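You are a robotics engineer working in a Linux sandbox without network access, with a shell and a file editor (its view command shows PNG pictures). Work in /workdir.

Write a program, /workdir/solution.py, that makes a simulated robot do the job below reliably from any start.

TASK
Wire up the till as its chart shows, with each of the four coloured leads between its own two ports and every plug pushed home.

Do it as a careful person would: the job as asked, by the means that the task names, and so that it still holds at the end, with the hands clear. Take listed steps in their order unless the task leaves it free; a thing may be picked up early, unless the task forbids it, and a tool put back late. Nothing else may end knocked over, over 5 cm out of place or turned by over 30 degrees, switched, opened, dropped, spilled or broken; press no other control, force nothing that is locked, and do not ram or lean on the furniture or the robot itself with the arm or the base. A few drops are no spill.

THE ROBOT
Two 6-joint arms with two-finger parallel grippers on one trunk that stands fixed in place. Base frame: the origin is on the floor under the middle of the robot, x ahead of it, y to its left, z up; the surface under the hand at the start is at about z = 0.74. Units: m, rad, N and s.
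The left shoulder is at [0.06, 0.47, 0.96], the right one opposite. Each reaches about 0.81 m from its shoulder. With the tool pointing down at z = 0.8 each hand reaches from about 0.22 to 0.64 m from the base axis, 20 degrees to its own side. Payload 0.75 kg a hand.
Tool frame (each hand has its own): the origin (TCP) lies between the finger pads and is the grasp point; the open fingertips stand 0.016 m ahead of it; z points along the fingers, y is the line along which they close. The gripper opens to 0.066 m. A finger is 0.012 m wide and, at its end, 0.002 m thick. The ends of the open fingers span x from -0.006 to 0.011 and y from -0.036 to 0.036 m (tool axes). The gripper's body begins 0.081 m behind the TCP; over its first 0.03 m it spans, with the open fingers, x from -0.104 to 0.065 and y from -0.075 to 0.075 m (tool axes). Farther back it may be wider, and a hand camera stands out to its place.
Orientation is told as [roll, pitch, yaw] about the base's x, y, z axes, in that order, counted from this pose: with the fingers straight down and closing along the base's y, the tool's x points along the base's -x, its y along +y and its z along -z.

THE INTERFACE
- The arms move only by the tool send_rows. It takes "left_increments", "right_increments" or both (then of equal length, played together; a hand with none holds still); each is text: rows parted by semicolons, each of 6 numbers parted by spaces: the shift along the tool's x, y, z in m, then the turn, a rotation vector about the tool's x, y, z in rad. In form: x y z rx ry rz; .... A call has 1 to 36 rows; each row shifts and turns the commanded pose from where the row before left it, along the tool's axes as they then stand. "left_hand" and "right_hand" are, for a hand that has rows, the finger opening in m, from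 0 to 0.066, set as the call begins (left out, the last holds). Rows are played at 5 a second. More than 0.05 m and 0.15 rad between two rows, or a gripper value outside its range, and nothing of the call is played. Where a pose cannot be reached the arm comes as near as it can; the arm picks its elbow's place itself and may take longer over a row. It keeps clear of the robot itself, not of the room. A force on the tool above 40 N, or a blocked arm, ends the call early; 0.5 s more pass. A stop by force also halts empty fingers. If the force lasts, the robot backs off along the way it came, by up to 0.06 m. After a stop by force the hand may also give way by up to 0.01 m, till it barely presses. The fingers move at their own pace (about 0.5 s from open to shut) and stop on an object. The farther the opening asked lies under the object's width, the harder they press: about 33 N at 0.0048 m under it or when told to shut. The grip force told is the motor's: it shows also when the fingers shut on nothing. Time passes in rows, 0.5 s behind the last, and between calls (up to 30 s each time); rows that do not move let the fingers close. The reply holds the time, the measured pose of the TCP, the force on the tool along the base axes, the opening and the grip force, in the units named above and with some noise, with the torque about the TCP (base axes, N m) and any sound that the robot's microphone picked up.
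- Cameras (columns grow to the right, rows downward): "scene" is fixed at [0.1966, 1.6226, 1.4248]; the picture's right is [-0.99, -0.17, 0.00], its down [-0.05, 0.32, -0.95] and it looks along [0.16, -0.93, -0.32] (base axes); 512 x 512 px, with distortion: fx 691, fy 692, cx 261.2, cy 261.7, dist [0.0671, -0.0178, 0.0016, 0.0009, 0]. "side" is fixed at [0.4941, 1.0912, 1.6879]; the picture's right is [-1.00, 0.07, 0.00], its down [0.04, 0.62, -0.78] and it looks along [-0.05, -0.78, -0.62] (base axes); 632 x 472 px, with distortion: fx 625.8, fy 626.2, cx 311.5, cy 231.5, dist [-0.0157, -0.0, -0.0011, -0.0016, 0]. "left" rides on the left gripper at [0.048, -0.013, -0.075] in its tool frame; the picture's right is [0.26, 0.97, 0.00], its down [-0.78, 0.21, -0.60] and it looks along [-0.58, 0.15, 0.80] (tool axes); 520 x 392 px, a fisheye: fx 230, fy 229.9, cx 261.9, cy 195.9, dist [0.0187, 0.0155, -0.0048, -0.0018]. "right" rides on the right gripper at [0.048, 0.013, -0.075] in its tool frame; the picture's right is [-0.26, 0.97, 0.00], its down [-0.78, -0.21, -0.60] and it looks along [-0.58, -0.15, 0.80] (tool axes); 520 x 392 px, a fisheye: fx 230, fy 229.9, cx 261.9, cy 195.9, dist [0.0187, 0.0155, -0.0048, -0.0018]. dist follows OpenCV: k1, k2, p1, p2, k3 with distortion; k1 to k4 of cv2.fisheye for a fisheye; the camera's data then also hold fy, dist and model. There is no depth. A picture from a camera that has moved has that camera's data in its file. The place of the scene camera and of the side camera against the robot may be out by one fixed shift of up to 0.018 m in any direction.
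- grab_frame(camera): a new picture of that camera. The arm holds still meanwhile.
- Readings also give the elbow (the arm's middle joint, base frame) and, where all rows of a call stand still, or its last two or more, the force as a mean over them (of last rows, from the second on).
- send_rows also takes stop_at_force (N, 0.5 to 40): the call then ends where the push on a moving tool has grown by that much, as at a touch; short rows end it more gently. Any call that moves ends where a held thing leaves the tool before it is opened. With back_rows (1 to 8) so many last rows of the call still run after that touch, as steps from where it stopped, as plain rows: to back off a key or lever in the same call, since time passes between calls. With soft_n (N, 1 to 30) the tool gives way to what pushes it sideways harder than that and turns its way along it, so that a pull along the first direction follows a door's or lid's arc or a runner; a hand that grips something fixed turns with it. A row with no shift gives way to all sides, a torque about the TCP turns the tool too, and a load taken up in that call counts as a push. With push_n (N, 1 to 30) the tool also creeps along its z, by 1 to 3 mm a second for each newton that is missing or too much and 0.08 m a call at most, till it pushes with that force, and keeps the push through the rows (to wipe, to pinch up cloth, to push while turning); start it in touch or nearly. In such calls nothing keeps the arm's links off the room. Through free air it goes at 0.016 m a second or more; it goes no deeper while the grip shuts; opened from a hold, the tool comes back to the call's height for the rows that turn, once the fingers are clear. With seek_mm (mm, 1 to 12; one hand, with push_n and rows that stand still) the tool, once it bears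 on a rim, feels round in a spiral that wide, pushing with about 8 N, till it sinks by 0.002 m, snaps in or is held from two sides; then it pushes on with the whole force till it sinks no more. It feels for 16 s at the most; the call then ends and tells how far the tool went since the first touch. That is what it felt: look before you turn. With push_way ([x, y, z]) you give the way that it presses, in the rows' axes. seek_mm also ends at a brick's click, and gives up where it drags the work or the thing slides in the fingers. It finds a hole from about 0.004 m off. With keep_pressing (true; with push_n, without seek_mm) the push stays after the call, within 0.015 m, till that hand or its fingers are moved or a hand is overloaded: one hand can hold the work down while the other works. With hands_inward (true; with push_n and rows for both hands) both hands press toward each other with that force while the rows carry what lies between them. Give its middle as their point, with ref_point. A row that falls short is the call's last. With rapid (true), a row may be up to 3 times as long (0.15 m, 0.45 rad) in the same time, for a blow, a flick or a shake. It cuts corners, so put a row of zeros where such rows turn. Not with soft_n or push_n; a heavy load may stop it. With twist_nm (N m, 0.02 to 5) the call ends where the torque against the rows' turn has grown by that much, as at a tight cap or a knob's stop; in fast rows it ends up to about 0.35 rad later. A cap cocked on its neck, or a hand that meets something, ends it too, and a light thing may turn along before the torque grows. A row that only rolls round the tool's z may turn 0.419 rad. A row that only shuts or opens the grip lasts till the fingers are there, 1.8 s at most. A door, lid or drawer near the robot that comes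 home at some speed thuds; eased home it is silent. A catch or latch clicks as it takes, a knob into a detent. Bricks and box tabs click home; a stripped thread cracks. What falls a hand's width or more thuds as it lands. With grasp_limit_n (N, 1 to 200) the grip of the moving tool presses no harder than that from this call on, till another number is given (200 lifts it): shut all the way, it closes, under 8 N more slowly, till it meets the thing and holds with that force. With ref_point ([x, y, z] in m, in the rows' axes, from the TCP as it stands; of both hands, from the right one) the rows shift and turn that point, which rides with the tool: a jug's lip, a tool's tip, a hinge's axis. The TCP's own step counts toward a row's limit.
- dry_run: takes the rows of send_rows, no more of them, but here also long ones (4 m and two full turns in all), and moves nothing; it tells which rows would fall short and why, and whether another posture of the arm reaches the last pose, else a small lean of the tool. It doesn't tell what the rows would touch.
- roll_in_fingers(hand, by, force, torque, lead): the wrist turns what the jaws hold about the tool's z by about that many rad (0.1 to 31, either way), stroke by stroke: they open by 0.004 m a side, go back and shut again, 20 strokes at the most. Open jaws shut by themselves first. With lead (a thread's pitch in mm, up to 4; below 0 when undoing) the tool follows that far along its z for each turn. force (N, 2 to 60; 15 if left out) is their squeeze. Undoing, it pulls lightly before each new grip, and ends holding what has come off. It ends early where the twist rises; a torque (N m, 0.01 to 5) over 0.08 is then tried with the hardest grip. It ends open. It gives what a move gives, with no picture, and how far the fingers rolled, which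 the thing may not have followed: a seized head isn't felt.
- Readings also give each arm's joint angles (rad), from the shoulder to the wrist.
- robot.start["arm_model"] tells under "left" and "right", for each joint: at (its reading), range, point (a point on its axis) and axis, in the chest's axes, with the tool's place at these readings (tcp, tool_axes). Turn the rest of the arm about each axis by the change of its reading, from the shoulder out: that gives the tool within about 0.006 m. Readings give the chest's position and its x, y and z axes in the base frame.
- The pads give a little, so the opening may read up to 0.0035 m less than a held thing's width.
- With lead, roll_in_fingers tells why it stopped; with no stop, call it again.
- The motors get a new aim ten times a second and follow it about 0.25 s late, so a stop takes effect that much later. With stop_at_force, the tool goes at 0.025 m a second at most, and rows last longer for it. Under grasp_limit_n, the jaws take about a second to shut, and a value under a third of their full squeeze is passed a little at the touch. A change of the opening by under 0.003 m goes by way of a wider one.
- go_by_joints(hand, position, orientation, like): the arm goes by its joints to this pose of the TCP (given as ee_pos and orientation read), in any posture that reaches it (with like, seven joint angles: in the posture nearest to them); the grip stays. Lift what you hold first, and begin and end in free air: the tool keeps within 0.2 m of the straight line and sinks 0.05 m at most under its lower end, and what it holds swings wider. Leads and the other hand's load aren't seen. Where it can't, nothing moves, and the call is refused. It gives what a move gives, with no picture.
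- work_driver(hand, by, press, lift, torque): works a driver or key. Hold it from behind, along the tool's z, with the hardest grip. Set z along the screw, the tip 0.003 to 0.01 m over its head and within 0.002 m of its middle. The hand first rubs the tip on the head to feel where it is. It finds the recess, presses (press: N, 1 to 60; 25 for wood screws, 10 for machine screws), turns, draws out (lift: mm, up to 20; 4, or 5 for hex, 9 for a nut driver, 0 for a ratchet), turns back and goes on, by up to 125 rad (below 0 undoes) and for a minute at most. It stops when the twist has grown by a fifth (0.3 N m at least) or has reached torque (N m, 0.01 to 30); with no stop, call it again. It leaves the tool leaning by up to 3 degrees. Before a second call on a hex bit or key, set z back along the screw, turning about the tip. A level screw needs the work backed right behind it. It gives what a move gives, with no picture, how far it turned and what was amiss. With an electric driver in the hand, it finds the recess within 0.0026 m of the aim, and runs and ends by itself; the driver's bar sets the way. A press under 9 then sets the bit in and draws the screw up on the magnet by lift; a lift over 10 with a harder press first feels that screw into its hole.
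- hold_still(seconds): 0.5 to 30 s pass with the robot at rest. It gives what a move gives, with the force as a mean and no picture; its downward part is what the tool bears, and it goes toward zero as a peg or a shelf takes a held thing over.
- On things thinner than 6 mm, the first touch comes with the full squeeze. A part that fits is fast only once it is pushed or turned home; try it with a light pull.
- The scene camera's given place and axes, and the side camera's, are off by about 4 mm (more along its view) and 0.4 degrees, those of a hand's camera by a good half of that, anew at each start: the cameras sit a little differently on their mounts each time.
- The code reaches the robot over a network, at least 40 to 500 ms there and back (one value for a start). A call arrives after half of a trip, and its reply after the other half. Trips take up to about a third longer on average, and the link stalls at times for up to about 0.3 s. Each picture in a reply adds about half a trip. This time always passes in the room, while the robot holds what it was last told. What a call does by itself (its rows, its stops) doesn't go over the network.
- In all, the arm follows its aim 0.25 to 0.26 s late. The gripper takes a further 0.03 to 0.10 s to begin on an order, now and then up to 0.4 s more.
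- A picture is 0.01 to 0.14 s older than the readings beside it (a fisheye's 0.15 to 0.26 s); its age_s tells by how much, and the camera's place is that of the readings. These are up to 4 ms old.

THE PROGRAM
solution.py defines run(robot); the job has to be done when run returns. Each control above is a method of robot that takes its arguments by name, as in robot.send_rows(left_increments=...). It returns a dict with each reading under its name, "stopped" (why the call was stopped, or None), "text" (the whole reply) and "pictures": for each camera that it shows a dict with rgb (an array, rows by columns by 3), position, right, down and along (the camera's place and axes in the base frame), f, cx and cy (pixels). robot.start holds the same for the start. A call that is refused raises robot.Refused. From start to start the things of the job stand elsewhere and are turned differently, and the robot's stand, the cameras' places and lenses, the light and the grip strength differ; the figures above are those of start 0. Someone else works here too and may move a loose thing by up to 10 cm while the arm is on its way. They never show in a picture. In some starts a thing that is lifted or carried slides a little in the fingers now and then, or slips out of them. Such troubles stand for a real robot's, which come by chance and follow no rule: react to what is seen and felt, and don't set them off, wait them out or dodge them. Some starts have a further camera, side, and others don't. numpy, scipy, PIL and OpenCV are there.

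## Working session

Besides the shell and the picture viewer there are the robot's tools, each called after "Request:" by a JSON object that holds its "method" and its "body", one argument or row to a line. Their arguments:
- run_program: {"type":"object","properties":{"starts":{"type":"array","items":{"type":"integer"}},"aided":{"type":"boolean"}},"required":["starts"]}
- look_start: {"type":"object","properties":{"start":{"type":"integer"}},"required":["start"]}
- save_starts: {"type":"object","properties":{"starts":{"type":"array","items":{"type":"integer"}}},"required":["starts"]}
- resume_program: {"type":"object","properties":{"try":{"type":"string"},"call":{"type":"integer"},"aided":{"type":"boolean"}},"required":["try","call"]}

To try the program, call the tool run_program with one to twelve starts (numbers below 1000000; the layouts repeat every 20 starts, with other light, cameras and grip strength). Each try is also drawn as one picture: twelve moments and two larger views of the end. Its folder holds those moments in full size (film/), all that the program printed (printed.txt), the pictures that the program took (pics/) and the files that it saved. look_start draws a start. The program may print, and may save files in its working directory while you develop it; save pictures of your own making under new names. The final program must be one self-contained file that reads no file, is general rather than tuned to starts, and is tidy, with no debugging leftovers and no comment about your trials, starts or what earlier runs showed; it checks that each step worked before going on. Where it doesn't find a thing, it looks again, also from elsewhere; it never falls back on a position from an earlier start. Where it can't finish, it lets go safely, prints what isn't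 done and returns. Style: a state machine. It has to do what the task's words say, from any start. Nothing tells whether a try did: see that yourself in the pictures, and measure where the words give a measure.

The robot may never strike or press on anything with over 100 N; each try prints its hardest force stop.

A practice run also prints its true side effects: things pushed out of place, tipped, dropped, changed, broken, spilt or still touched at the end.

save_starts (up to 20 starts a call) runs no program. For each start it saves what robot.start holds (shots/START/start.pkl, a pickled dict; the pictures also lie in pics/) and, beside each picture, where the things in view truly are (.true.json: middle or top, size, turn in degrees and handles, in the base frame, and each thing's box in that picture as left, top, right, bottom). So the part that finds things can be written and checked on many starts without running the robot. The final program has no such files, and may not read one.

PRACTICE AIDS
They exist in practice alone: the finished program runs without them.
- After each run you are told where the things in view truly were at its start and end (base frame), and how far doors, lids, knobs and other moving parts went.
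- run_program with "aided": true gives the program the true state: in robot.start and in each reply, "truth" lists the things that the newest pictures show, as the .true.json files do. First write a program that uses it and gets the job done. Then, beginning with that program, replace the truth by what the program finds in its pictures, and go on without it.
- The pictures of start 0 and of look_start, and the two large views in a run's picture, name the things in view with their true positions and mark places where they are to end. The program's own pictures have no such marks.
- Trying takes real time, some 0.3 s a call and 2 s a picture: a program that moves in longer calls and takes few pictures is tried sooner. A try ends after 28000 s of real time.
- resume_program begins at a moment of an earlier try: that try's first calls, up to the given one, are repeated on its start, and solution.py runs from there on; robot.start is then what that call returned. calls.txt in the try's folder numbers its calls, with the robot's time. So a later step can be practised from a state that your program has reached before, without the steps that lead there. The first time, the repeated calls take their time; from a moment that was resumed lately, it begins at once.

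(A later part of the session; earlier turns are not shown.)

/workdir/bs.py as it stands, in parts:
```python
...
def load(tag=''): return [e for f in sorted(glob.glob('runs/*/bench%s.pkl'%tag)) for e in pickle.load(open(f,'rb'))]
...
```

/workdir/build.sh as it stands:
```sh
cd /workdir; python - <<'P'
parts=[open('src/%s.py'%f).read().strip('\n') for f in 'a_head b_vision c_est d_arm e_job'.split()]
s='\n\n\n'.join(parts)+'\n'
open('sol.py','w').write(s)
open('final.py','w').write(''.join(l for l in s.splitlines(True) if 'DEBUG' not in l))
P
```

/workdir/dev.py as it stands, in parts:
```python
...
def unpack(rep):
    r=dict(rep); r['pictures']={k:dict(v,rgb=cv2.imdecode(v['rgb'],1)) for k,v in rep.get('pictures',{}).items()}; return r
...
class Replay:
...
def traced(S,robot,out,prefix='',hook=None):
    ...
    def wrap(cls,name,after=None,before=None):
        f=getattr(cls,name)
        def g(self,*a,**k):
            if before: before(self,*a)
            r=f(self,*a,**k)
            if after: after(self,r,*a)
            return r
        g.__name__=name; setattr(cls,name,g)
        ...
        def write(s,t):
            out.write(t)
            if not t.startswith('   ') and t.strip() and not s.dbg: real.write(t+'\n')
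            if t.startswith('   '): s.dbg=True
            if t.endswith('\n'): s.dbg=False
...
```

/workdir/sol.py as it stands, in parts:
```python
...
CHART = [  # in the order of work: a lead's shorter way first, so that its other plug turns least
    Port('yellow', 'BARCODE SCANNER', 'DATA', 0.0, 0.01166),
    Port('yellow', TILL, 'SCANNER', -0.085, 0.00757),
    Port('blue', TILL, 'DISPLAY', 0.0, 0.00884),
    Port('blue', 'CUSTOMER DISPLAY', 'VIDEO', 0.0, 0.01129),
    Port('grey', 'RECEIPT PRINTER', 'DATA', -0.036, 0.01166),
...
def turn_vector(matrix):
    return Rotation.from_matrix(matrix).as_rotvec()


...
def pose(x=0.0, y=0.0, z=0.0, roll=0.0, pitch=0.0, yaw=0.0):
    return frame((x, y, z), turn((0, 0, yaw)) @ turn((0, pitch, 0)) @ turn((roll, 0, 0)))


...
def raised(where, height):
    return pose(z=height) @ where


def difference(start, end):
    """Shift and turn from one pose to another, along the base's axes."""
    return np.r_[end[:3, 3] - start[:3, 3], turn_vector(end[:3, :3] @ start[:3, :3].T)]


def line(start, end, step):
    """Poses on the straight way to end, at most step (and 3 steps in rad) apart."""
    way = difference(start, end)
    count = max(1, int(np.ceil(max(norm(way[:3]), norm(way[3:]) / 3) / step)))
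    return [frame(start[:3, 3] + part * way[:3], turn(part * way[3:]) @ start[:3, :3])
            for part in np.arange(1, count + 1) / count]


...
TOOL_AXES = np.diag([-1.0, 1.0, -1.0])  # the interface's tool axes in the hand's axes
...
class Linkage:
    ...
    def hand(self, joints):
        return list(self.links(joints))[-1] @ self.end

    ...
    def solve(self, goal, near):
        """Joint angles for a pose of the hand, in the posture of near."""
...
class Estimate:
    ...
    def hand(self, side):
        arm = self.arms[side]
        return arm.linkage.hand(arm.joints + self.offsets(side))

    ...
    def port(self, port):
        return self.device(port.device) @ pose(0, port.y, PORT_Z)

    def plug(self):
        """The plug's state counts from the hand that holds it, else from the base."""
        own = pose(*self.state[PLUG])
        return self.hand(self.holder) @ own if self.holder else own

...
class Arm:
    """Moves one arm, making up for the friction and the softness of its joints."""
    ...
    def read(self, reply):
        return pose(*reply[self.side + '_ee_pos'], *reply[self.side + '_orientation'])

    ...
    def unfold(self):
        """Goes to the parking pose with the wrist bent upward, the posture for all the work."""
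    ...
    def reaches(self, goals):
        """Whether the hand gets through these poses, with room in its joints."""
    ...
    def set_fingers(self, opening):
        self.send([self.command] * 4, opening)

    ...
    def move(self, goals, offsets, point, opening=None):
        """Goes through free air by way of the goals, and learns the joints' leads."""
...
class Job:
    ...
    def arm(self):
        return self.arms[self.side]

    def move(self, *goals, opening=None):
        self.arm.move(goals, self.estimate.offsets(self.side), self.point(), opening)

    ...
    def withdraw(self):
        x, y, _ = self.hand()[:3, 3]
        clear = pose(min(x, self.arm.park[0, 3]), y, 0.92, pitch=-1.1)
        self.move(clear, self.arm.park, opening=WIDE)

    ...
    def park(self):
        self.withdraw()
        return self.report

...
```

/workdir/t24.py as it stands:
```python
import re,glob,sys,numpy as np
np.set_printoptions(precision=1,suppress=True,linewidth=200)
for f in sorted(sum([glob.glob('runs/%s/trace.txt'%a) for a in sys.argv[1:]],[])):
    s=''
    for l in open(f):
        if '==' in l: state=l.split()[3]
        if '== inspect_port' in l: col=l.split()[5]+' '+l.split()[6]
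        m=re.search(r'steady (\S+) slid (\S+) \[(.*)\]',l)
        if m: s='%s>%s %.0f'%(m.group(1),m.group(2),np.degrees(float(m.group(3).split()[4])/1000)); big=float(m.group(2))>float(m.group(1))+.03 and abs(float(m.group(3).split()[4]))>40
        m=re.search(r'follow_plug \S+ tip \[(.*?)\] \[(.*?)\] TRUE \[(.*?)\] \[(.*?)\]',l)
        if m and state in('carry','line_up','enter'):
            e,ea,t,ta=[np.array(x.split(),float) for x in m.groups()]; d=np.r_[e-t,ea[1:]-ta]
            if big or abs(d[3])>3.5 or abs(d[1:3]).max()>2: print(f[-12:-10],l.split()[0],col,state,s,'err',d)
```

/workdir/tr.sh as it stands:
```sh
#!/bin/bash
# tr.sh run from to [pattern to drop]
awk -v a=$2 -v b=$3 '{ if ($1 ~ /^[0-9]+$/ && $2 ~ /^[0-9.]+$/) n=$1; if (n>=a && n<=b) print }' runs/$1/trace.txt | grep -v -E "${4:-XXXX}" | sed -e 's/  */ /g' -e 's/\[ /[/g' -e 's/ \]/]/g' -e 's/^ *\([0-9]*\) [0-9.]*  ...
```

Request:
{"method": "run_program", "body": {
  "starts": [25,26,27,29,30,32,35,36,39,54,57,58],
  "aided": true
}}

```text
start 25: the program ran to its end; ended at 361 s after 215 calls; force stops 0; side effects: none; picture: runs/013_start25/film.png
truly, at the start (base frame, m): red lead middle [0.318, 0.33, 0.752]; red plug middle [0.407, 0.392, 0.756], turned -90.0 degrees; red plug middle [0.407, 0.268, 0.756], turned -90.0 degrees; grey lead middle [0.318, 0.15, 0.752]; grey plug middle [0.406, 0.212, 0.756], turned -90.0 degrees; grey plug middle [0.406, 0.088, 0.756], turned -90.0 degrees; blue lead middle [0.308, -0.08, 0.752]; blue plug middle [0.406, 0.03, 0.756], turned -90.0 degrees; blue plug middle [0.406, -0.19, 0.756], turned -90.0 degrees; yellow lead middle [0.308, -0.355, 0.752]; yellow plug middle [0.408, -0.245, 0.756], turned -90.0 degrees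; yellow plug middle [0.408, -0.465, 0.756], turned -90.0 degrees; till kit board middle [0.434, -0.035, 0.759], turned -90.0 degrees; till computer middle [0.537, -0.05, 0.798], turned -90.0 degrees; customer display middle [0.537, -0.27, 0.842], turned -90.0 degrees; receipt printer middle [0.537, 0.19, 0.819], turned -90.0 degrees
truly, at the end (base frame, m): red lead middle [0.38, 0.283, 0.777]; red plug middle [0.468, 0.34, 0.791], turned -90.0 degrees; red plug middle [0.468, 0.226, 0.791], turned -90.0 degrees; grey lead middle [0.38, 0.095, 0.775]; grey plug middle [0.468, 0.154, 0.791], turned -90.0 degrees; grey plug middle [0.468, 0.035, 0.791], turned -90.0 degrees; blue lead middle [0.372, -0.159, 0.766]; blue plug middle [0.468, -0.05, 0.791], turned -90.0 degrees; blue plug middle [0.468, -0.27, 0.791], turned -90.0 degrees; yellow lead middle [0.379, -0.269, 0.773]; yellow plug middle [0.47, -0.135, 0.791], turned -90.0 degrees; yellow plug middle [0.47, -0.405, 0.791], turned -91.0 degrees; barcode scanner middle [0.539, -0.405, 0.831], turned -90.0 degrees; backup battery middle [0.538, 0.34, 0.819], turned -90.0 degrees; customer display middle [0.538, -0.27, 0.842], turned -90.0 degrees; receipt printer middle [0.538, 0.19, 0.819], turned -90.0 degrees
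8 of 8 plugs are home.

start 26: the program ran to its end; ended at 381 s after 208 calls; force stops 0; side effects: none; picture: runs/013_start26/film.png
truly, at the start (base frame, m): red lead middle [0.268, 0.28, 0.752]; red plug middle [0.357, 0.342, 0.756], turned -90.0 degrees; red plug middle [0.357, 0.218, 0.756], turned -90.0 degrees; grey lead middle [0.268, 0.1, 0.752]; grey plug middle [0.356, 0.162, 0.756], turned -90.0 degrees; grey plug middle [0.356, 0.038, 0.756], turned -90.0 degrees; blue lead middle [0.258, -0.13, 0.752]; blue plug middle [0.356, -0.02, 0.756], turned -90.0 degrees; blue plug middle [0.356, -0.24, 0.756], turned -90.0 degrees; yellow lead middle [0.258, -0.405, 0.752]; yellow plug middle [0.358, -0.295, 0.756], turned -90.0 degrees; yellow plug middle [0.358, -0.515, 0.756], turned -90.0 degrees; receipt printer middle [0.487, 0.14, 0.819], turned -90.0 degrees; backup battery middle [0.487, 0.29, 0.819], turned -90.0 degrees; customer display middle [0.487, -0.32, 0.842], turned -90.0 degrees; till computer middle [0.487, -0.1, 0.798], turned -90.0 degrees
truly, at the end (base frame, m): red lead middle [0.33, 0.234, 0.777]; red plug middle [0.418, 0.29, 0.791], turned -90.0 degrees; red plug middle [0.418, 0.177, 0.791], turned -91.0 degrees; grey lead middle [0.33, 0.045, 0.776]; grey plug middle [0.418, 0.105, 0.791], turned -90.0 degrees; grey plug middle [0.418, -0.015, 0.791], turned -90.0 degrees; blue lead middle [0.322, -0.209, 0.766]; blue plug middle [0.418, -0.1, 0.791], turned -90.0 degrees; blue plug middle [0.418, -0.32, 0.791], turned -90.0 degrees; yellow lead middle [0.329, -0.319, 0.773]; yellow plug middle [0.42, -0.185, 0.791], turned -90.0 degrees; yellow plug middle [0.42, -0.454, 0.791], turned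 -91.0 degrees; barcode scanner middle [0.489, -0.455, 0.831], turned -90.0 degrees; customer display middle [0.488, -0.32, 0.842], turned -90.0 degrees; backup battery middle [0.488, 0.29, 0.819], turned -90.0 degrees; receipt printer middle [0.488, 0.14, 0.819], turned -90.0 degrees
8 of 8 plugs are home.

start 27: the program ran to its end; ended at 387 s after 217 calls; force stops 0; side effects: none; picture: runs/013_start27/film.png
truly, at the start (base frame, m): red lead middle [0.267, 0.33, 0.752]; red plug middle [0.357, 0.392, 0.756], turned -90.0 degrees; red plug middle [0.357, 0.268, 0.756], turned -90.0 degrees; grey lead middle [0.268, 0.15, 0.752]; grey plug middle [0.356, 0.212, 0.756], turned -90.0 degrees; grey plug middle [0.356, 0.088, 0.756], turned -90.0 degrees; blue lead middle [0.258, -0.08, 0.752]; blue plug middle [0.356, 0.03, 0.756], turned -90.0 degrees; blue plug middle [0.357, -0.19, 0.756], turned -90.0 degrees; yellow lead middle [0.258, -0.355, 0.752]; yellow plug middle [0.359, -0.245, 0.756], turned -90.0 degrees; yellow plug middle [0.359, -0.465, 0.756], turned -90.0 degrees; till computer middle [0.487, -0.05, 0.798], turned -90.0 degrees; receipt printer middle [0.487, 0.19, 0.819], turned -90.0 degrees; till kit board middle [0.384, -0.035, 0.759], turned -90.0 degrees; customer display middle [0.487, -0.27, 0.842], turned -90.0 degrees
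truly, at the end (base frame, m): red lead middle [0.33, 0.283, 0.776]; red plug middle [0.418, 0.34, 0.791], turned -90.0 degrees; red plug middle [0.418, 0.226, 0.791], turned -90.0 degrees; grey lead middle [0.33, 0.095, 0.775]; grey plug middle [0.418, 0.154, 0.791], turned -90.0 degrees; grey plug middle [0.418, 0.035, 0.791], turned -90.0 degrees; blue lead middle [0.322, -0.159, 0.766]; blue plug middle [0.418, -0.05, 0.791], turned -90.0 degrees; blue plug middle [0.418, -0.27, 0.791], turned -90.0 degrees; yellow lead middle [0.33, -0.269, 0.774]; yellow plug middle [0.42, -0.135, 0.791], turned -90.0 degrees; yellow plug middle [0.42, -0.405, 0.791], turned -91.0 degrees; barcode scanner middle [0.489, -0.405, 0.831], turned -90.0 degrees; backup battery middle [0.488, 0.34, 0.819], turned -90.0 degrees; customer display middle [0.489, -0.27, 0.842], turned -90.0 degrees; receipt printer middle [0.488, 0.19, 0.819], turned -90.0 degrees
8 of 8 plugs are home.

start 29: the program ran to its end; ended at 327 s after 220 calls; force stops 0; side effects: none; picture: runs/013_start29/film.png
truly, at the start (base frame, m): red lead middle [0.317, 0.281, 0.752]; red plug middle [0.407, 0.342, 0.756], turned -90.0 degrees; red plug middle [0.407, 0.218, 0.756], turned -90.0 degrees; grey lead middle [0.318, 0.1, 0.752]; grey plug middle [0.406, 0.162, 0.756], turned -90.0 degrees; grey plug middle [0.406, 0.038, 0.756], turned -90.0 degrees; blue lead middle [0.308, -0.13, 0.752]; blue plug middle [0.406, -0.02, 0.756], turned -90.0 degrees; blue plug middle [0.407, -0.24, 0.756], turned -90.0 degrees; yellow lead middle [0.308, -0.405, 0.752]; yellow plug middle [0.409, -0.295, 0.756], turned -90.0 degrees; yellow plug middle [0.409, -0.515, 0.756],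 turned -90.0 degrees; receipt printer middle [0.537, 0.14, 0.819], turned -90.0 degrees; till computer middle [0.537, -0.1, 0.798], turned -90.0 degrees; till kit board middle [0.434, -0.085, 0.759], turned -90.0 degrees; customer display middle [0.537, -0.32, 0.842], turned -90.0 degrees
truly, at the end (base frame, m): red lead middle [0.38, 0.234, 0.777]; red plug middle [0.468, 0.291, 0.791], turned -90.0 degrees; red plug middle [0.468, 0.176, 0.791], turned -89.0 degrees; grey lead middle [0.38, 0.045, 0.776]; grey plug middle [0.468, 0.104, 0.791], turned -90.0 degrees; grey plug middle [0.468, -0.015, 0.791], turned -90.0 degrees; blue lead middle [0.372, -0.209, 0.766]; blue plug middle [0.468, -0.099, 0.79], turned -90.0 degrees; blue plug middle [0.468, -0.32, 0.791], turned -90.0 degrees; yellow lead middle [0.38, -0.32, 0.774]; yellow plug middle [0.47, -0.185, 0.791], turned -90.0 degrees; yellow plug middle [0.47, -0.455, 0.791], turned -91.0 degrees; barcode scanner middle [0.539, -0.455, 0.831], turned -90.0 degrees; customer display middle [0.538, -0.32, 0.842], turned -90.0 degrees; backup battery middle [0.538, 0.291, 0.819], turned -90.0 degrees; receipt printer middle [0.538, 0.14, 0.819], turned -90.0 degrees
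8 of 8 plugs are home.

start 30: the program ran to its end; ended at 291 s after 209 calls; force stops 0; side effects: none; picture: runs/013_start30/film.png
truly, at the start (base frame, m): red lead middle [0.368, 0.28, 0.752]; red plug middle [0.457, 0.342, 0.756], turned -90.0 degrees; red plug middle [0.457, 0.218, 0.756], turned -90.0 degrees; grey lead middle [0.368, 0.1, 0.752]; grey plug middle [0.456, 0.162, 0.756], turned -90.0 degrees; grey plug middle [0.456, 0.038, 0.756], turned -90.0 degrees; blue lead middle [0.358, -0.13, 0.752]; blue plug middle [0.456, -0.02, 0.756], turned -90.0 degrees; blue plug middle [0.456, -0.24, 0.756], turned -90.0 degrees; yellow lead middle [0.358, -0.405, 0.752]; yellow plug middle [0.458, -0.295, 0.756], turned -90.0 degrees; yellow plug middle [0.458, -0.515, 0.756], turned -90.0 degrees; receipt printer middle [0.587, 0.14, 0.819], turned -90.0 degrees; till kit board middle [0.484, -0.085, 0.759], turned -90.0 degrees; till computer middle [0.587, -0.1, 0.798], turned -90.0 degrees; backup battery middle [0.587, 0.29, 0.819], turned -90.0 degrees
truly, at the end (base frame, m): red lead middle [0.43, 0.233, 0.776]; red plug middle [0.518, 0.29, 0.791], turned -90.0 degrees; red plug middle [0.518, 0.176, 0.791], turned -90.0 degrees; grey lead middle [0.43, 0.045, 0.776]; grey plug middle [0.518, 0.104, 0.791], turned -90.0 degrees; grey plug middle [0.518, -0.015, 0.791], turned -90.0 degrees; blue lead middle [0.422, -0.21, 0.766]; blue plug middle [0.518, -0.1, 0.791], turned -90.0 degrees; blue plug middle [0.518, -0.32, 0.791], turned -90.0 degrees; yellow lead middle [0.429, -0.32, 0.774]; yellow plug middle [0.52, -0.185, 0.791], turned -90.0 degrees; yellow plug middle [0.52, -0.455, 0.791], turned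 -90.0 degrees; barcode scanner middle [0.588, -0.455, 0.831], turned -90.0 degrees; customer display middle [0.588, -0.32, 0.842], turned -90.0 degrees; backup battery middle [0.588, 0.29, 0.819], turned -90.0 degrees; receipt printer middle [0.588, 0.14, 0.819], turned -90.0 degrees
8 of 8 plugs are home.

start 32: the program ran to its end; ended at 311 s after 208 calls; force stops 0; side effects: none; picture: runs/013_start32/film.png
truly, at the start (base frame, m): red lead middle [0.318, 0.43, 0.752]; red plug middle [0.407, 0.492, 0.756], turned -90.0 degrees; red plug middle [0.407, 0.368, 0.756], turned -90.0 degrees; grey lead middle [0.318, 0.25, 0.752]; grey plug middle [0.406, 0.312, 0.756], turned -90.0 degrees; grey plug middle [0.406, 0.188, 0.756], turned -90.0 degrees; blue lead middle [0.308, 0.02, 0.752]; blue plug middle [0.406, 0.13, 0.756], turned -90.0 degrees; blue plug middle [0.406, -0.09, 0.756], turned -90.0 degrees; yellow lead middle [0.308, -0.255, 0.752]; yellow plug middle [0.408, -0.145, 0.756], turned -90.0 degrees; yellow plug middle [0.408, -0.365, 0.756], turned -90.0 degrees; receipt printer middle [0.537, 0.29, 0.819], turned -90.0 degrees; backup battery middle [0.537, 0.44, 0.819], turned -90.0 degrees; customer display middle [0.537, -0.17, 0.842], turned -90.0 degrees; till computer middle [0.537, 0.05, 0.798], turned -90.0 degrees
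truly, at the end (base frame, m): red lead middle [0.379, 0.383, 0.778]; red plug middle [0.468, 0.44, 0.791], turned -90.0 degrees; red plug middle [0.468, 0.326, 0.791], turned -90.0 degrees; grey lead middle [0.38, 0.194, 0.776]; grey plug middle [0.468, 0.254, 0.791], turned -90.0 degrees; grey plug middle [0.468, 0.135, 0.791], turned -90.0 degrees; blue lead middle [0.372, -0.06, 0.766]; blue plug middle [0.467, 0.05, 0.791], turned -90.0 degrees; blue plug middle [0.468, -0.17, 0.791], turned -90.0 degrees; yellow lead middle [0.379, -0.17, 0.774]; yellow plug middle [0.469, -0.035, 0.791], turned -90.0 degrees; yellow plug middle [0.47, -0.305, 0.791], turned -90.0 degrees; backup battery middle [0.538, 0.44, 0.819], turned -90.0 degrees; barcode scanner middle [0.538, -0.305, 0.831], turned -90.0 degrees; receipt printer middle [0.538, 0.29, 0.819], turned -90.0 degrees; customer display middle [0.538, -0.17, 0.842], turned -90.0 degrees
8 of 8 plugs are home.

start 35: the program ran to its end; ended at 390 s after 213 calls; force stops 0; side effects: none; picture: runs/013_start35/film.png
truly, at the start (base frame, m): red lead middle [0.268, 0.33, 0.752]; red plug middle [0.357, 0.392, 0.756], turned -90.0 degrees; red plug middle [0.357, 0.268, 0.756], turned -90.0 degrees; grey lead middle [0.268, 0.15, 0.752]; grey plug middle [0.356, 0.212, 0.756], turned -90.0 degrees; grey plug middle [0.356, 0.088, 0.756], turned -90.0 degrees; blue lead middle [0.258, -0.08, 0.752]; blue plug middle [0.356, 0.03, 0.756], turned -90.0 degrees; blue plug middle [0.356, -0.19, 0.756], turned -90.0 degrees; yellow lead middle [0.258, -0.355, 0.752]; yellow plug middle [0.358, -0.245, 0.756], turned -90.0 degrees; yellow plug middle [0.358, -0.465, 0.756], turned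 -90.0 degrees; receipt printer middle [0.487, 0.19, 0.819], turned -90.0 degrees; till kit board middle [0.384, -0.035, 0.759], turned -90.0 degrees; till computer middle [0.487, -0.05, 0.798], turned -90.0 degrees; backup battery middle [0.487, 0.34, 0.819], turned -90.0 degrees
truly, at the end (base frame, m): red lead middle [0.33, 0.283, 0.776]; red plug middle [0.418, 0.34, 0.791], turned -90.0 degrees; red plug middle [0.418, 0.226, 0.791], turned -90.0 degrees; grey lead middle [0.33, 0.095, 0.775]; grey plug middle [0.418, 0.154, 0.791], turned -90.0 degrees; grey plug middle [0.418, 0.035, 0.791], turned -90.0 degrees; blue lead middle [0.322, -0.159, 0.766]; blue plug middle [0.418, -0.05, 0.791], turned -90.0 degrees; blue plug middle [0.418, -0.27, 0.791], turned -90.0 degrees; yellow lead middle [0.33, -0.27, 0.774]; yellow plug middle [0.42, -0.135, 0.791], turned -90.0 degrees; yellow plug middle [0.42, -0.405, 0.791], turned -90.0 degrees; barcode scanner middle [0.489, -0.405, 0.831], turned -90.0 degrees; backup battery middle [0.488, 0.34, 0.819], turned -90.0 degrees; customer display middle [0.489, -0.27, 0.842], turned -90.0 degrees; receipt printer middle [0.488, 0.19, 0.819], turned -90.0 degrees
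8 of 8 plugs are home.

start 36: the program ran to its end; ended at 314 s after 224 calls; force stops 0; side effects: none; picture: runs/013_start36/film.png
truly, at the start (base frame, m): red lead middle [0.367, 0.331, 0.752]; red plug middle [0.457, 0.392, 0.756], turned -90.0 degrees; red plug middle [0.457, 0.268, 0.756], turned -90.0 degrees; grey lead middle [0.368, 0.15, 0.752]; grey plug middle [0.456, 0.212, 0.756], turned -90.0 degrees; grey plug middle [0.456, 0.088, 0.756], turned -90.0 degrees; blue lead middle [0.358, -0.08, 0.752]; blue plug middle [0.456, 0.03, 0.756], turned -90.0 degrees; blue plug middle [0.457, -0.19, 0.756], turned -90.0 degrees; yellow lead middle [0.358, -0.355, 0.752]; yellow plug middle [0.459, -0.245, 0.756], turned -90.0 degrees; yellow plug middle [0.459, -0.465, 0.756], turned -90.0 degrees; receipt printer middle [0.587, 0.19, 0.819], turned -90.0 degrees; till kit board middle [0.484, -0.035, 0.759], turned -90.0 degrees; till computer middle [0.587, -0.05, 0.798], turned -90.0 degrees; backup battery middle [0.587, 0.34, 0.819], turned -90.0 degrees
truly, at the end (base frame, m): red lead middle [0.429, 0.284, 0.78]; red plug middle [0.517, 0.34, 0.792], turned -90.0 degrees; red plug middle [0.518, 0.226, 0.792], turned -90.0 degrees; grey lead middle [0.43, 0.095, 0.776]; grey plug middle [0.518, 0.155, 0.791], turned -90.0 degrees; grey plug middle [0.517, 0.035, 0.791], turned -90.0 degrees; blue lead middle [0.422, -0.161, 0.766]; blue plug middle [0.517, -0.05, 0.791], turned -90.0 degrees; blue plug middle [0.517, -0.27, 0.791], turned -89.0 degrees; yellow lead middle [0.43, -0.27, 0.773]; yellow plug middle [0.52, -0.135, 0.791], turned -90.0 degrees; yellow plug middle [0.52, -0.405, 0.791], turned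 -90.0 degrees; barcode scanner middle [0.588, -0.405, 0.831], turned -90.0 degrees; backup battery middle [0.588, 0.34, 0.819], turned -90.0 degrees; customer display middle [0.588, -0.27, 0.842], turned -90.0 degrees; receipt printer middle [0.588, 0.19, 0.819], turned -90.0 degrees
8 of 8 plugs are home.

start 39: the program ran to its end; ended at 295 s after 211 calls; force stops 0; side effects: none; picture: runs/013_start39/film.png
truly, at the start (base frame, m): red lead middle [0.268, 0.23, 0.752]; red plug middle [0.357, 0.292, 0.756], turned -90.0 degrees; red plug middle [0.357, 0.168, 0.756], turned -90.0 degrees; grey lead middle [0.268, 0.05, 0.752]; grey plug middle [0.356, 0.112, 0.756], turned -90.0 degrees; grey plug middle [0.356, -0.012, 0.756], turned -90.0 degrees; blue lead middle [0.258, -0.18, 0.752]; blue plug middle [0.356, -0.07, 0.756], turned -90.0 degrees; blue plug middle [0.356, -0.29, 0.756], turned -90.0 degrees; yellow lead middle [0.258, -0.455, 0.752]; yellow plug middle [0.358, -0.345, 0.756], turned -90.0 degrees; yellow plug middle [0.358, -0.565, 0.756], turned -90.0 degrees; customer display middle [0.487, -0.37, 0.842], turned -90.0 degrees; receipt printer middle [0.487, 0.09, 0.819], turned -90.0 degrees; barcode scanner middle [0.487, -0.505, 0.831], turned -90.0 degrees; till kit board middle [0.384, -0.135, 0.759], turned -90.0 degrees
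truly, at the end (base frame, m): red lead middle [0.329, 0.183, 0.776]; red plug middle [0.418, 0.24, 0.791], turned -90.0 degrees; red plug middle [0.418, 0.126, 0.791], turned -90.0 degrees; grey lead middle [0.33, -0.006, 0.774]; grey plug middle [0.417, 0.054, 0.79], turned -90.0 degrees; grey plug middle [0.417, -0.065, 0.791], turned -90.0 degrees; blue lead middle [0.322, -0.26, 0.766]; blue plug middle [0.417, -0.15, 0.791], turned -90.0 degrees; blue plug middle [0.417, -0.37, 0.791], turned -90.0 degrees; yellow lead middle [0.329, -0.37, 0.773]; yellow plug middle [0.419, -0.235, 0.791], turned -90.0 degrees; yellow plug middle [0.419, -0.504, 0.791], turned -91.0 degrees; barcode scanner middle [0.488, -0.505, 0.831], turned -90.0 degrees; customer display middle [0.488, -0.37, 0.842], turned -90.0 degrees; backup battery middle [0.488, 0.24, 0.819], turned -90.0 degrees; receipt printer middle [0.488, 0.09, 0.819], turned -90.0 degrees
park: a pose is out of reach
8 of 8 plugs are home.

start 54: the program ran to its end; ended at 365 s after 209 calls; force stops 0; side effects: none; picture: runs/013_start54/film.png
truly, at the start (base frame, m): red lead middle [0.368, 0.33, 0.752]; red plug middle [0.457, 0.392, 0.756], turned -90.0 degrees; red plug middle [0.457, 0.268, 0.756], turned -90.0 degrees; grey lead middle [0.368, 0.15, 0.752]; grey plug middle [0.456, 0.212, 0.756], turned -90.0 degrees; grey plug middle [0.456, 0.088, 0.756], turned -90.0 degrees; blue lead middle [0.358, -0.08, 0.752]; blue plug middle [0.456, 0.03, 0.756], turned -90.0 degrees; blue plug middle [0.456, -0.19, 0.756], turned -90.0 degrees; yellow lead middle [0.358, -0.355, 0.752]; yellow plug middle [0.458, -0.245, 0.756], turned -90.0 degrees; yellow plug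 middle [0.458, -0.465, 0.756], turned -90.0 degrees; till kit board middle [0.484, -0.035, 0.759], turned -90.0 degrees; receipt printer middle [0.587, 0.19, 0.819], turned -90.0 degrees; till computer middle [0.587, -0.05, 0.798], turned -90.0 degrees; customer display middle [0.587, -0.27, 0.842], turned -90.0 degrees
truly, at the end (base frame, m): red lead middle [0.429, 0.284, 0.777]; red plug middle [0.518, 0.34, 0.791], turned -90.0 degrees; red plug middle [0.518, 0.227, 0.791], turned -90.0 degrees; grey lead middle [0.429, 0.095, 0.776]; grey plug middle [0.517, 0.155, 0.791], turned -90.0 degrees; grey plug middle [0.517, 0.035, 0.791], turned -90.0 degrees; blue lead middle [0.422, -0.16, 0.766]; blue plug middle [0.517, -0.05, 0.791], turned -90.0 degrees; blue plug middle [0.517, -0.27, 0.791], turned -90.0 degrees; yellow lead middle [0.429, -0.27, 0.774]; yellow plug middle [0.519, -0.135, 0.791], turned -89.0 degrees; yellow plug middle [0.52, -0.405, 0.791], turned -90.0 degrees; barcode scanner middle [0.588, -0.405, 0.831], turned -90.0 degrees; backup battery middle [0.588, 0.34, 0.819], turned -90.0 degrees; customer display middle [0.588, -0.27, 0.842], turned -90.0 degrees; receipt printer middle [0.588, 0.19, 0.819], turned -90.0 degrees
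8 of 8 plugs are home.

start 57: the program ran to its end; ended at 318 s after 209 calls; force stops 0; side effects: none; picture: runs/013_start57/film.png
truly, at the start (base frame, m): red lead middle [0.318, 0.33, 0.752]; red plug middle [0.407, 0.392, 0.756], turned -90.0 degrees; red plug middle [0.407, 0.268, 0.756], turned -90.0 degrees; grey lead middle [0.318, 0.15, 0.752]; grey plug middle [0.406, 0.212, 0.756], turned -90.0 degrees; grey plug middle [0.406, 0.088, 0.756], turned -90.0 degrees; blue lead middle [0.308, -0.08, 0.752]; blue plug middle [0.406, 0.03, 0.756], turned -90.0 degrees; blue plug middle [0.406, -0.19, 0.756], turned -90.0 degrees; yellow lead middle [0.308, -0.355, 0.752]; yellow plug middle [0.408, -0.245, 0.756], turned -90.0 degrees; yellow plug middle [0.408, -0.465, 0.756], turned -90.0 degrees; receipt printer middle [0.537, 0.19, 0.819], turned -90.0 degrees; backup battery middle [0.537, 0.34, 0.819], turned -90.0 degrees; till kit board middle [0.434, -0.035, 0.759], turned -90.0 degrees; till computer middle [0.537, -0.05, 0.798], turned -90.0 degrees
truly, at the end (base frame, m): red lead middle [0.379, 0.283, 0.778]; red plug middle [0.467, 0.34, 0.791], turned -90.0 degrees; red plug middle [0.468, 0.226, 0.791], turned -90.0 degrees; grey lead middle [0.38, 0.095, 0.775]; grey plug middle [0.467, 0.154, 0.791], turned -90.0 degrees; grey plug middle [0.468, 0.035, 0.791], turned -90.0 degrees; blue lead middle [0.372, -0.16, 0.766]; blue plug middle [0.468, -0.05, 0.791], turned -90.0 degrees; blue plug middle [0.468, -0.27, 0.791], turned -90.0 degrees; yellow lead middle [0.379, -0.27, 0.774]; yellow plug middle [0.469, -0.135, 0.791], turned -89.0 degrees; yellow plug middle [0.47, -0.405, 0.791], turned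 -90.0 degrees; backup battery middle [0.538, 0.34, 0.819], turned -90.0 degrees; barcode scanner middle [0.538, -0.405, 0.831], turned -90.0 degrees; customer display middle [0.538, -0.27, 0.842], turned -90.0 degrees; receipt printer middle [0.538, 0.19, 0.819], turned -90.0 degrees
8 of 8 plugs are home.

start 58: the program ran to its end; ended at 309 s after 214 calls; force stops 0; side effects: none; picture: runs/013_start58/film.png
truly, at the start (base frame, m): red lead middle [0.318, 0.38, 0.752]; red plug middle [0.407, 0.442, 0.756], turned -90.0 degrees; red plug middle [0.407, 0.318, 0.756], turned -90.0 degrees; grey lead middle [0.318, 0.2, 0.752]; grey plug middle [0.406, 0.262, 0.756], turned -90.0 degrees; grey plug middle [0.406, 0.138, 0.756], turned -90.0 degrees; blue lead middle [0.308, -0.03, 0.752]; blue plug middle [0.406, 0.08, 0.756], turned -90.0 degrees; blue plug middle [0.406, -0.14, 0.756], turned -90.0 degrees; yellow lead middle [0.308, -0.305, 0.752]; yellow plug middle [0.408, -0.195, 0.756], turned -90.0 degrees; yellow plug middle [0.408, -0.415, 0.756], turned -90.0 degrees; till kit board middle [0.434, 0.015, 0.759], turned -90.0 degrees; customer display middle [0.537, -0.22, 0.842], turned -90.0 degrees; till computer middle [0.537, 0.0, 0.798], turned -90.0 degrees; receipt printer middle [0.537, 0.24, 0.819], turned -90.0 degrees
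truly, at the end (base frame, m): red lead middle [0.38, 0.333, 0.777]; red plug middle [0.468, 0.39, 0.791], turned -90.0 degrees; red plug middle [0.468, 0.276, 0.791], turned -90.0 degrees; grey lead middle [0.38, 0.144, 0.775]; grey plug middle [0.468, 0.204, 0.79], turned -90.0 degrees; grey plug middle [0.467, 0.085, 0.791], turned -90.0 degrees; blue lead middle [0.372, -0.109, 0.766]; blue plug middle [0.467, 0.0, 0.791], turned -90.0 degrees; blue plug middle [0.468, -0.22, 0.791], turned -90.0 degrees; yellow lead middle [0.379, -0.22, 0.774]; yellow plug middle [0.469, -0.085, 0.791], turned -90.0 degrees; yellow plug middle [0.47, -0.355, 0.791], turned -90.0 degrees; backup battery middle [0.538, 0.39, 0.819], turned -90.0 degrees; barcode scanner middle [0.538, -0.355, 0.831], turned -90.0 degrees; receipt printer middle [0.538, 0.24, 0.819], turned -90.0 degrees; customer display middle [0.538, -0.22, 0.842], turned -90.0 degrees
8 of 8 plugs are home.
```

```bash
cd /workdir; ./tr.sh 013_start39 203 220 | tail -14; python - <<'E'
import pickle
L=pickle.load(open('runs/013_start39/log.pkl','rb'))
print(L[-1][2]['text'][:900])
E
python t24.py '013_*'; python moved.py runs/013_* | cut -c1-160
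```

```text
208 letters 11 jump [-0.3 -0.2 0.1]
208 see_in_port [0.791, 0.0003] tip [8.7 0.2 0.1] [0.5 -0.3 -0.1] TRUE [8.5 0. 0.4] [-1. 0.] 
208 == next_port
208 == inspect_port right yellow DATA
209 move off [-1.3 0.2 2. -0.2 -0.4 0.3] F [-3.3 3.3 3.5] op 0.0657 snap
 spot DATA 0.95 strain 0.4 letters 4 [0. 0.4 0. 0.4 0.1 0.6 0.2 0.4]
210 spot True [434.1 -503.4 6.8]
210 letters 5 jump [0.3 0.1 -0.1]
210 see_in_port [0.8133, -0.0008] tip [13.8 0.1 -0.1] [0.1 0.2 -1.] TRUE [12.5 0.5 0.] [0. -1.] 
210 == next_port
210 == park
park: a pose is out of reach
211 == report
8 of 8 plugs are home.
time_s: 295.0
left_ee_pos: [0.3489, 0.3958, 1.025]
left_orientation: [-0.183, -1.309, 0.169]
left_wrist_force: [1.5, -3.4, -0.6]
left_moment: [-0.02, -0.01, 0.1]
left_opening: 0.0657
left_grip_force: 0.1
left_joint angles: [0.634, -0.658, 0.0, 2.782, 1.227, -0.632, -0.927]
left_elbow: [-0.0476, 0.5513, 1.2317]
right_ee_pos: [0.307, -0.5041, 0.9]
right_orientation: [0.03, -1.021, -0.042]
right_wrist_force: [5.6, -2.6, -3.2]
right_moment: [-0.03, 0.17, -0.03]
right_opening: 0.0657
right_grip_force: 0.2
right_joint angles: [-0.405, -0.466, 0.0, 3.025, -0.73, -0.517, 0.463]
right_elbow: [-0.0157, -0.4394, 1.2552]
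right hand out of reach, approached as far as the arm can: row 4 (row 4: the arm would meet the robot's body; short by 0.018 m and 0.07 rad)
right joints allow a turn about the tool's z of: [2.443, -2.269]
chest position: [0.0001, -0.0, 0.96]
chest axes: [[1.0, 0.0, 0.0], [0.0, 1.0,
26 106 grey DATA carry 0.53>0.57 -5 err [-0.8  0.2  0.4  0.2 -0.3]
27 11 yellow DATA carry 0.39>0.40 -0 err [ 0.2 -4.2  0.9  0.  -1.3]
57 11 yellow DATA carry 0.40>0.45 -1 err [-0.7 -4.4  1.3  0.8 -0.6]
57 109 grey DATA carry 0.55>0.61 -3 err [ 0.5 -0.   0.4 -0.6 -0.1]
58 113 grey DATA carry 0.53>0.57 -3 err [-0.1 -0.1  0.2  0.  -0. ]
start25 [] | total {'barcod': 2}
start26 [] | total {'barcod': 2}
start27 [] | total {'custom': 2, 'barcod': 2}
start29 [] | total {'barcod': 2}
start30 [] | total {}
start32 [] | total {}
start35 [] | total {'barcod': 2, 'custom': 2}
start36 [] | total {}
start39 [] | total {}
start54 [] | total {}
start57 [] | total {}
start58 [] | total {}
```

```bash
cd /workdir; python - <<'E'
import sol as S, dev, pickle, numpy as np
L=pickle.load(open('runs/013_start39/log.pkl','rb'))
class R: start=dev.unpack(L[0][2])
a=S.Arm(R,'right')
np.set_printoptions(precision=2,suppress=True,linewidth=200)
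for x,z,p in((.3,.84,-.78),(.3,.92,-1.1),(.33,.92,-1.1),(.35,.92,-1.1),(.33,.94,-1.0),(.33,.94,-.9),(.33,.96,-1.)):
    o=[]
    for y in(-.6,-.5,-.47,-.4,-.2,0,.1):
        j=a.park_joints
        for g in S.line(a.park,S.pose(x,y,z,pitch=p),.03): j=a.linkage.solve(g,j)
        o.append((j[2],j[4]))
    print(x,z,p,np.array(o).T.round(2).tolist())
# biggest elbow angle in all logged runs without out-of-reach
import glob
m=[]
for f in sorted(glob.glob('runs/013_*/log.pkl')):
    L=pickle.load(open(f,'rb')); m.append(max(max(r['left_joint angles'][3],r['right_joint angles'][3]) for n,k,r in L if not isinstance(r,str) and 'left_joint angles' in r))
print(m, a.linkage.limits)
E
```

```text
0.3 0.84 -0.78 [[2.79, 2.99, 3.0, 2.93, 2.35, 1.5, 0.8], [-0.61, -0.47, -0.45, -0.53, -0.75, -1.01, -1.26]]
0.3 0.92 -1.1 [[2.83, 3.06, 3.07, 2.99, 2.37, 1.53, 0.83], [-0.94, -0.52, -0.35, -0.78, -1.07, -1.22, -1.37]]
0.33 0.92 -1.1 [[2.78, 2.98, 2.99, 2.92, 2.34, 1.5, 0.79], [-0.85, -0.54, -0.48, -0.7, -1.01, -1.18, -1.33]]
0.35 0.92 -1.1 [[2.74, 2.92, 2.93, 2.87, 2.31, 1.48, 0.75], [-0.81, -0.55, -0.52, -0.66, -0.97, -1.15, -1.31]]
0.33 0.94 -1.0 [[2.71, 2.88, 2.89, 2.83, 2.3, 1.46, 0.72], [-0.72, -0.26, -0.11, -0.5, -0.94, -1.16, -1.36]]
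0.33 0.94 -0.9 [[2.66, 2.81, 2.82, 2.77, 2.26, 1.43, 0.65], [-0.65, 0.21, -0.06, -0.43, -0.88, -1.14, -1.38]]
0.33 0.96 -1.0 [[2.67, 2.83, 2.84, 2.79, 2.27, 1.44, 0.67], [-0.73, 0.24, 0.02, -0.5, -0.96, -1.18, -1.39]]
[2.791, 2.979, 2.909, 2.82, 2.793, 2.808, 2.925, 2.794, 3.025, 2.801, 2.803, 2.793] [[-3.05  3.05]
 [-1.82  1.22]
 [ 0.03  3.11]
 [-3.05  3.05]
 [-1.83  2.2 ]
 [-3.05  3.05]]
```

```bash
cd /workdir; cat > solution.py <<'E'
import sys; sys.path.insert(0,'/workdir')
import sol as S, numpy as np
from numpy.linalg import inv
def run(robot):
    a=S.Arm(robot,'right'); a.unfold()
    for z,p in((.84,-.78),(.85,-.78),(.92,-1.1),(.8,-.73)):
      for y in(-.44,-.47,-.5):
        rows=[]; last=a.command; xs=np.arange(.36,.24,-.005)
        for x in xs:
            g=S.pose(x,y,z,pitch=p); st=inv(last)@g; last=g
            rows.append(' '.join('%.6f'%v for v in np.r_[S.TOOL_AXES@st[:3,3],S.TOOL_AXES@S.turn_vector(st[:3,:3])]))
        t=robot.dry_run(right_increments='; '.join(rows))['text']
        import re
        m=re.search(r'rows? (\d+)',t)
        print(z,p,y,'first bad x',round(xs[int(m.group(1))-1],3) if m else None, t[:110].replace('\n',' ') if y==-.47 and z==.84 else '')
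E
```

```text
(no output)
```

Request:
{"method": "run_program", "body": {
  "starts": [39],
  "aided": true
}}

```text
start 39: the program ran to its end; ended at 4 s after 13 calls; force stops 0; side effects: none; picture: runs/014_start39/film.png
truly, at the start (base frame, m): red lead middle [0.268, 0.23, 0.752]; red plug middle [0.357, 0.292, 0.756], turned -90.0 degrees; red plug middle [0.357, 0.168, 0.756], turned -90.0 degrees; grey lead middle [0.268, 0.05, 0.752]; grey plug middle [0.356, 0.112, 0.756], turned -90.0 degrees; grey plug middle [0.356, -0.012, 0.756], turned -90.0 degrees; blue lead middle [0.258, -0.18, 0.752]; blue plug middle [0.356, -0.07, 0.756], turned -90.0 degrees; blue plug middle [0.356, -0.29, 0.756], turned -90.0 degrees; yellow lead middle [0.258, -0.455, 0.752]; yellow plug middle [0.358, -0.345, 0.756], turned -90.0 degrees; yellow plug middle [0.358, -0.565, 0.756], turned -90.0 degrees; customer display middle [0.487, -0.37, 0.842], turned -90.0 degrees; receipt printer middle [0.487, 0.09, 0.819], turned -90.0 degrees; barcode scanner middle [0.487, -0.505, 0.831], turned -90.0 degrees; till kit board middle [0.384, -0.135, 0.759], turned -90.0 degrees
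truly, at the end (base frame, m): red lead middle [0.268, 0.23, 0.752]; red plug middle [0.357, 0.292, 0.756], turned -90.0 degrees; red plug middle [0.357, 0.168, 0.756], turned -90.0 degrees; grey lead middle [0.268, 0.05, 0.752]; grey plug middle [0.356, 0.112, 0.756], turned -90.0 degrees; grey plug middle [0.356, -0.012, 0.756], turned -90.0 degrees; blue lead middle [0.258, -0.18, 0.752]; blue plug middle [0.356, -0.07, 0.756], turned -90.0 degrees; blue plug middle [0.356, -0.29, 0.756], turned -90.0 degrees; yellow lead middle [0.258, -0.455, 0.752]; yellow plug middle [0.358, -0.345, 0.756], turned -90.0 degrees; yellow plug middle [0.358, -0.565, 0.756], turned -90.0 degrees; customer display middle [0.487, -0.37, 0.842], turned -90.0 degrees; barcode scanner middle [0.487, -0.505, 0.831], turned -90.0 degrees; receipt printer middle [0.487, 0.09, 0.819], turned -90.0 degrees; till kit board middle [0.384, -0.135, 0.759], turned -90.0 degrees
0.84 -0.78 -0.44 first bad x 0.265 
0.84 -0.78 -0.47 first bad x 0.265 right hand would fall short: row 20, 21, 22, 23, 24 (row 20: the arm would meet the robot's body; short by 0.0
0.84 -0.78 -0.5 first bad x 0.275 
0.85 -0.78 -0.44 first bad x 0.265 
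0.85 -0.78 -0.47 first bad x 0.265 
0.85 -0.78 -0.5 first bad x 0.275 
0.92 -1.1 -0.44 first bad x 0.28 
0.92 -1.1 -0.47 first bad x 0.28 
0.92 -1.1 -0.5 first bad x 0.305 
0.8 -0.73 -0.44 first bad x 0.275 
0.8 -0.73 -0.47 first bad x 0.275 
0.8 -0.73 -0.5 first bad x 0.275
```

```bash
cd /workdir; python - <<'E'
p='src/e_job.py'; s=open(p).read()
a="""        x, y, _ = self.hand()[:3, 3]
        clear = pose(min(x, self.arm.park[0, 3]), y, 0.92, pitch=-1.1)
"""
b="""        clear = pose(self.arm.park[0, 3], self.hand()[1, 3], 0.92, pitch=-1.1)
"""
assert a in s; open(p,'w').write(s.replace(a,b))
E
sh build.sh
cat > faults.py <<'E'
"""dev: troubles made by the robot itself, to practise the recovery"""
import numpy as np
from numpy.linalg import inv,norm
def hook_for(S,robot,kinds,count):
    seed=int(np.asarray(robot.start['pictures']['left']['rgb'])[::7,::7].sum())
    rng=np.random.default_rng(seed)
    plan={S.CHART[i]:kinds[k%len(kinds)] for k,i in enumerate(rng.permutation(8)[:count])}
    def hook(job,R,P,wrap):
        looks={}
        def drop(j):
            looks[j.port]=looks.get(j.port,0)+1
            k=plan.get(j.port)
            if k=='drop%d'%looks[j.port]:
                del plan[j.port]; P('FAULT',k,j.port.colour,j.port.label)
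                j.arm.set_fingers(0.035); j.arm.set_fingers(0.0)
        def shift(j):
            if plan.get(j.port)!='move' or j.inserted: return
            del plan[j.port]
            back=j.hand(); pl=j.estimate.plug(); port=j.estimate.port(j.port)
            others=[np.array(t['centre']) for k,v in R.truth.items() if 'plug' in k for t in v]
            others=[o for o in others if norm(o[:2]-pl[:2,3])>.03]
            for _ in range(300):
                a,r=rng.uniform(0,6.283),rng.uniform(.02,.1)
                new=S.pose(r*np.cos(a),r*np.sin(a))@pl@S.pose(yaw=rng.uniform(-.6,.6))
                if new[0,3]<port[0,3]-.025 and new[0,3]>.31 and all(norm(o[:2]-new[:2,3])>.05 for o in others) and j.arm.reaches([new@S.GRIP]): break
            P('FAULT move',j.port.colour,j.port.label,S.difference(pl,new)[[0,1,5]]*[1000,1000,57.3])
            j.move(S.raised(pl@S.GRIP,.004),pl@S.GRIP); j.arm.set_fingers(0.0)
            j.move(S.raised(pl@S.GRIP,.025),S.raised(new@S.GRIP,.025),S.raised(new@S.GRIP,.003))
            j.arm.set_fingers(S.NARROW); j.move(S.raised(new@S.GRIP,.04),back)
        wrap(S.Job,'look_at_held',before=drop); wrap(S.Job,'grip',before=shift)
    return hook
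E
cat > wrapf.py <<'E'
import sys, importlib.util, shutil
sys.path.insert(0,'/workdir')
import dev, faults
def run(robot):
    shutil.copy('/workdir/sol.py','sol_used.py')
    spec=importlib.util.spec_from_file_location('sol_used','sol_used.py'); S=importlib.util.module_from_spec(spec); spec.loader.exec_module(S); S.DEBUG=1
    dev.traced(S,robot,open('trace.txt','w'),hook=faults.hook_for(S,robot,['drop1','drop2','move','drop3'],4))
E
cp wrapf.py solution.py
```

```text
(no output)
```

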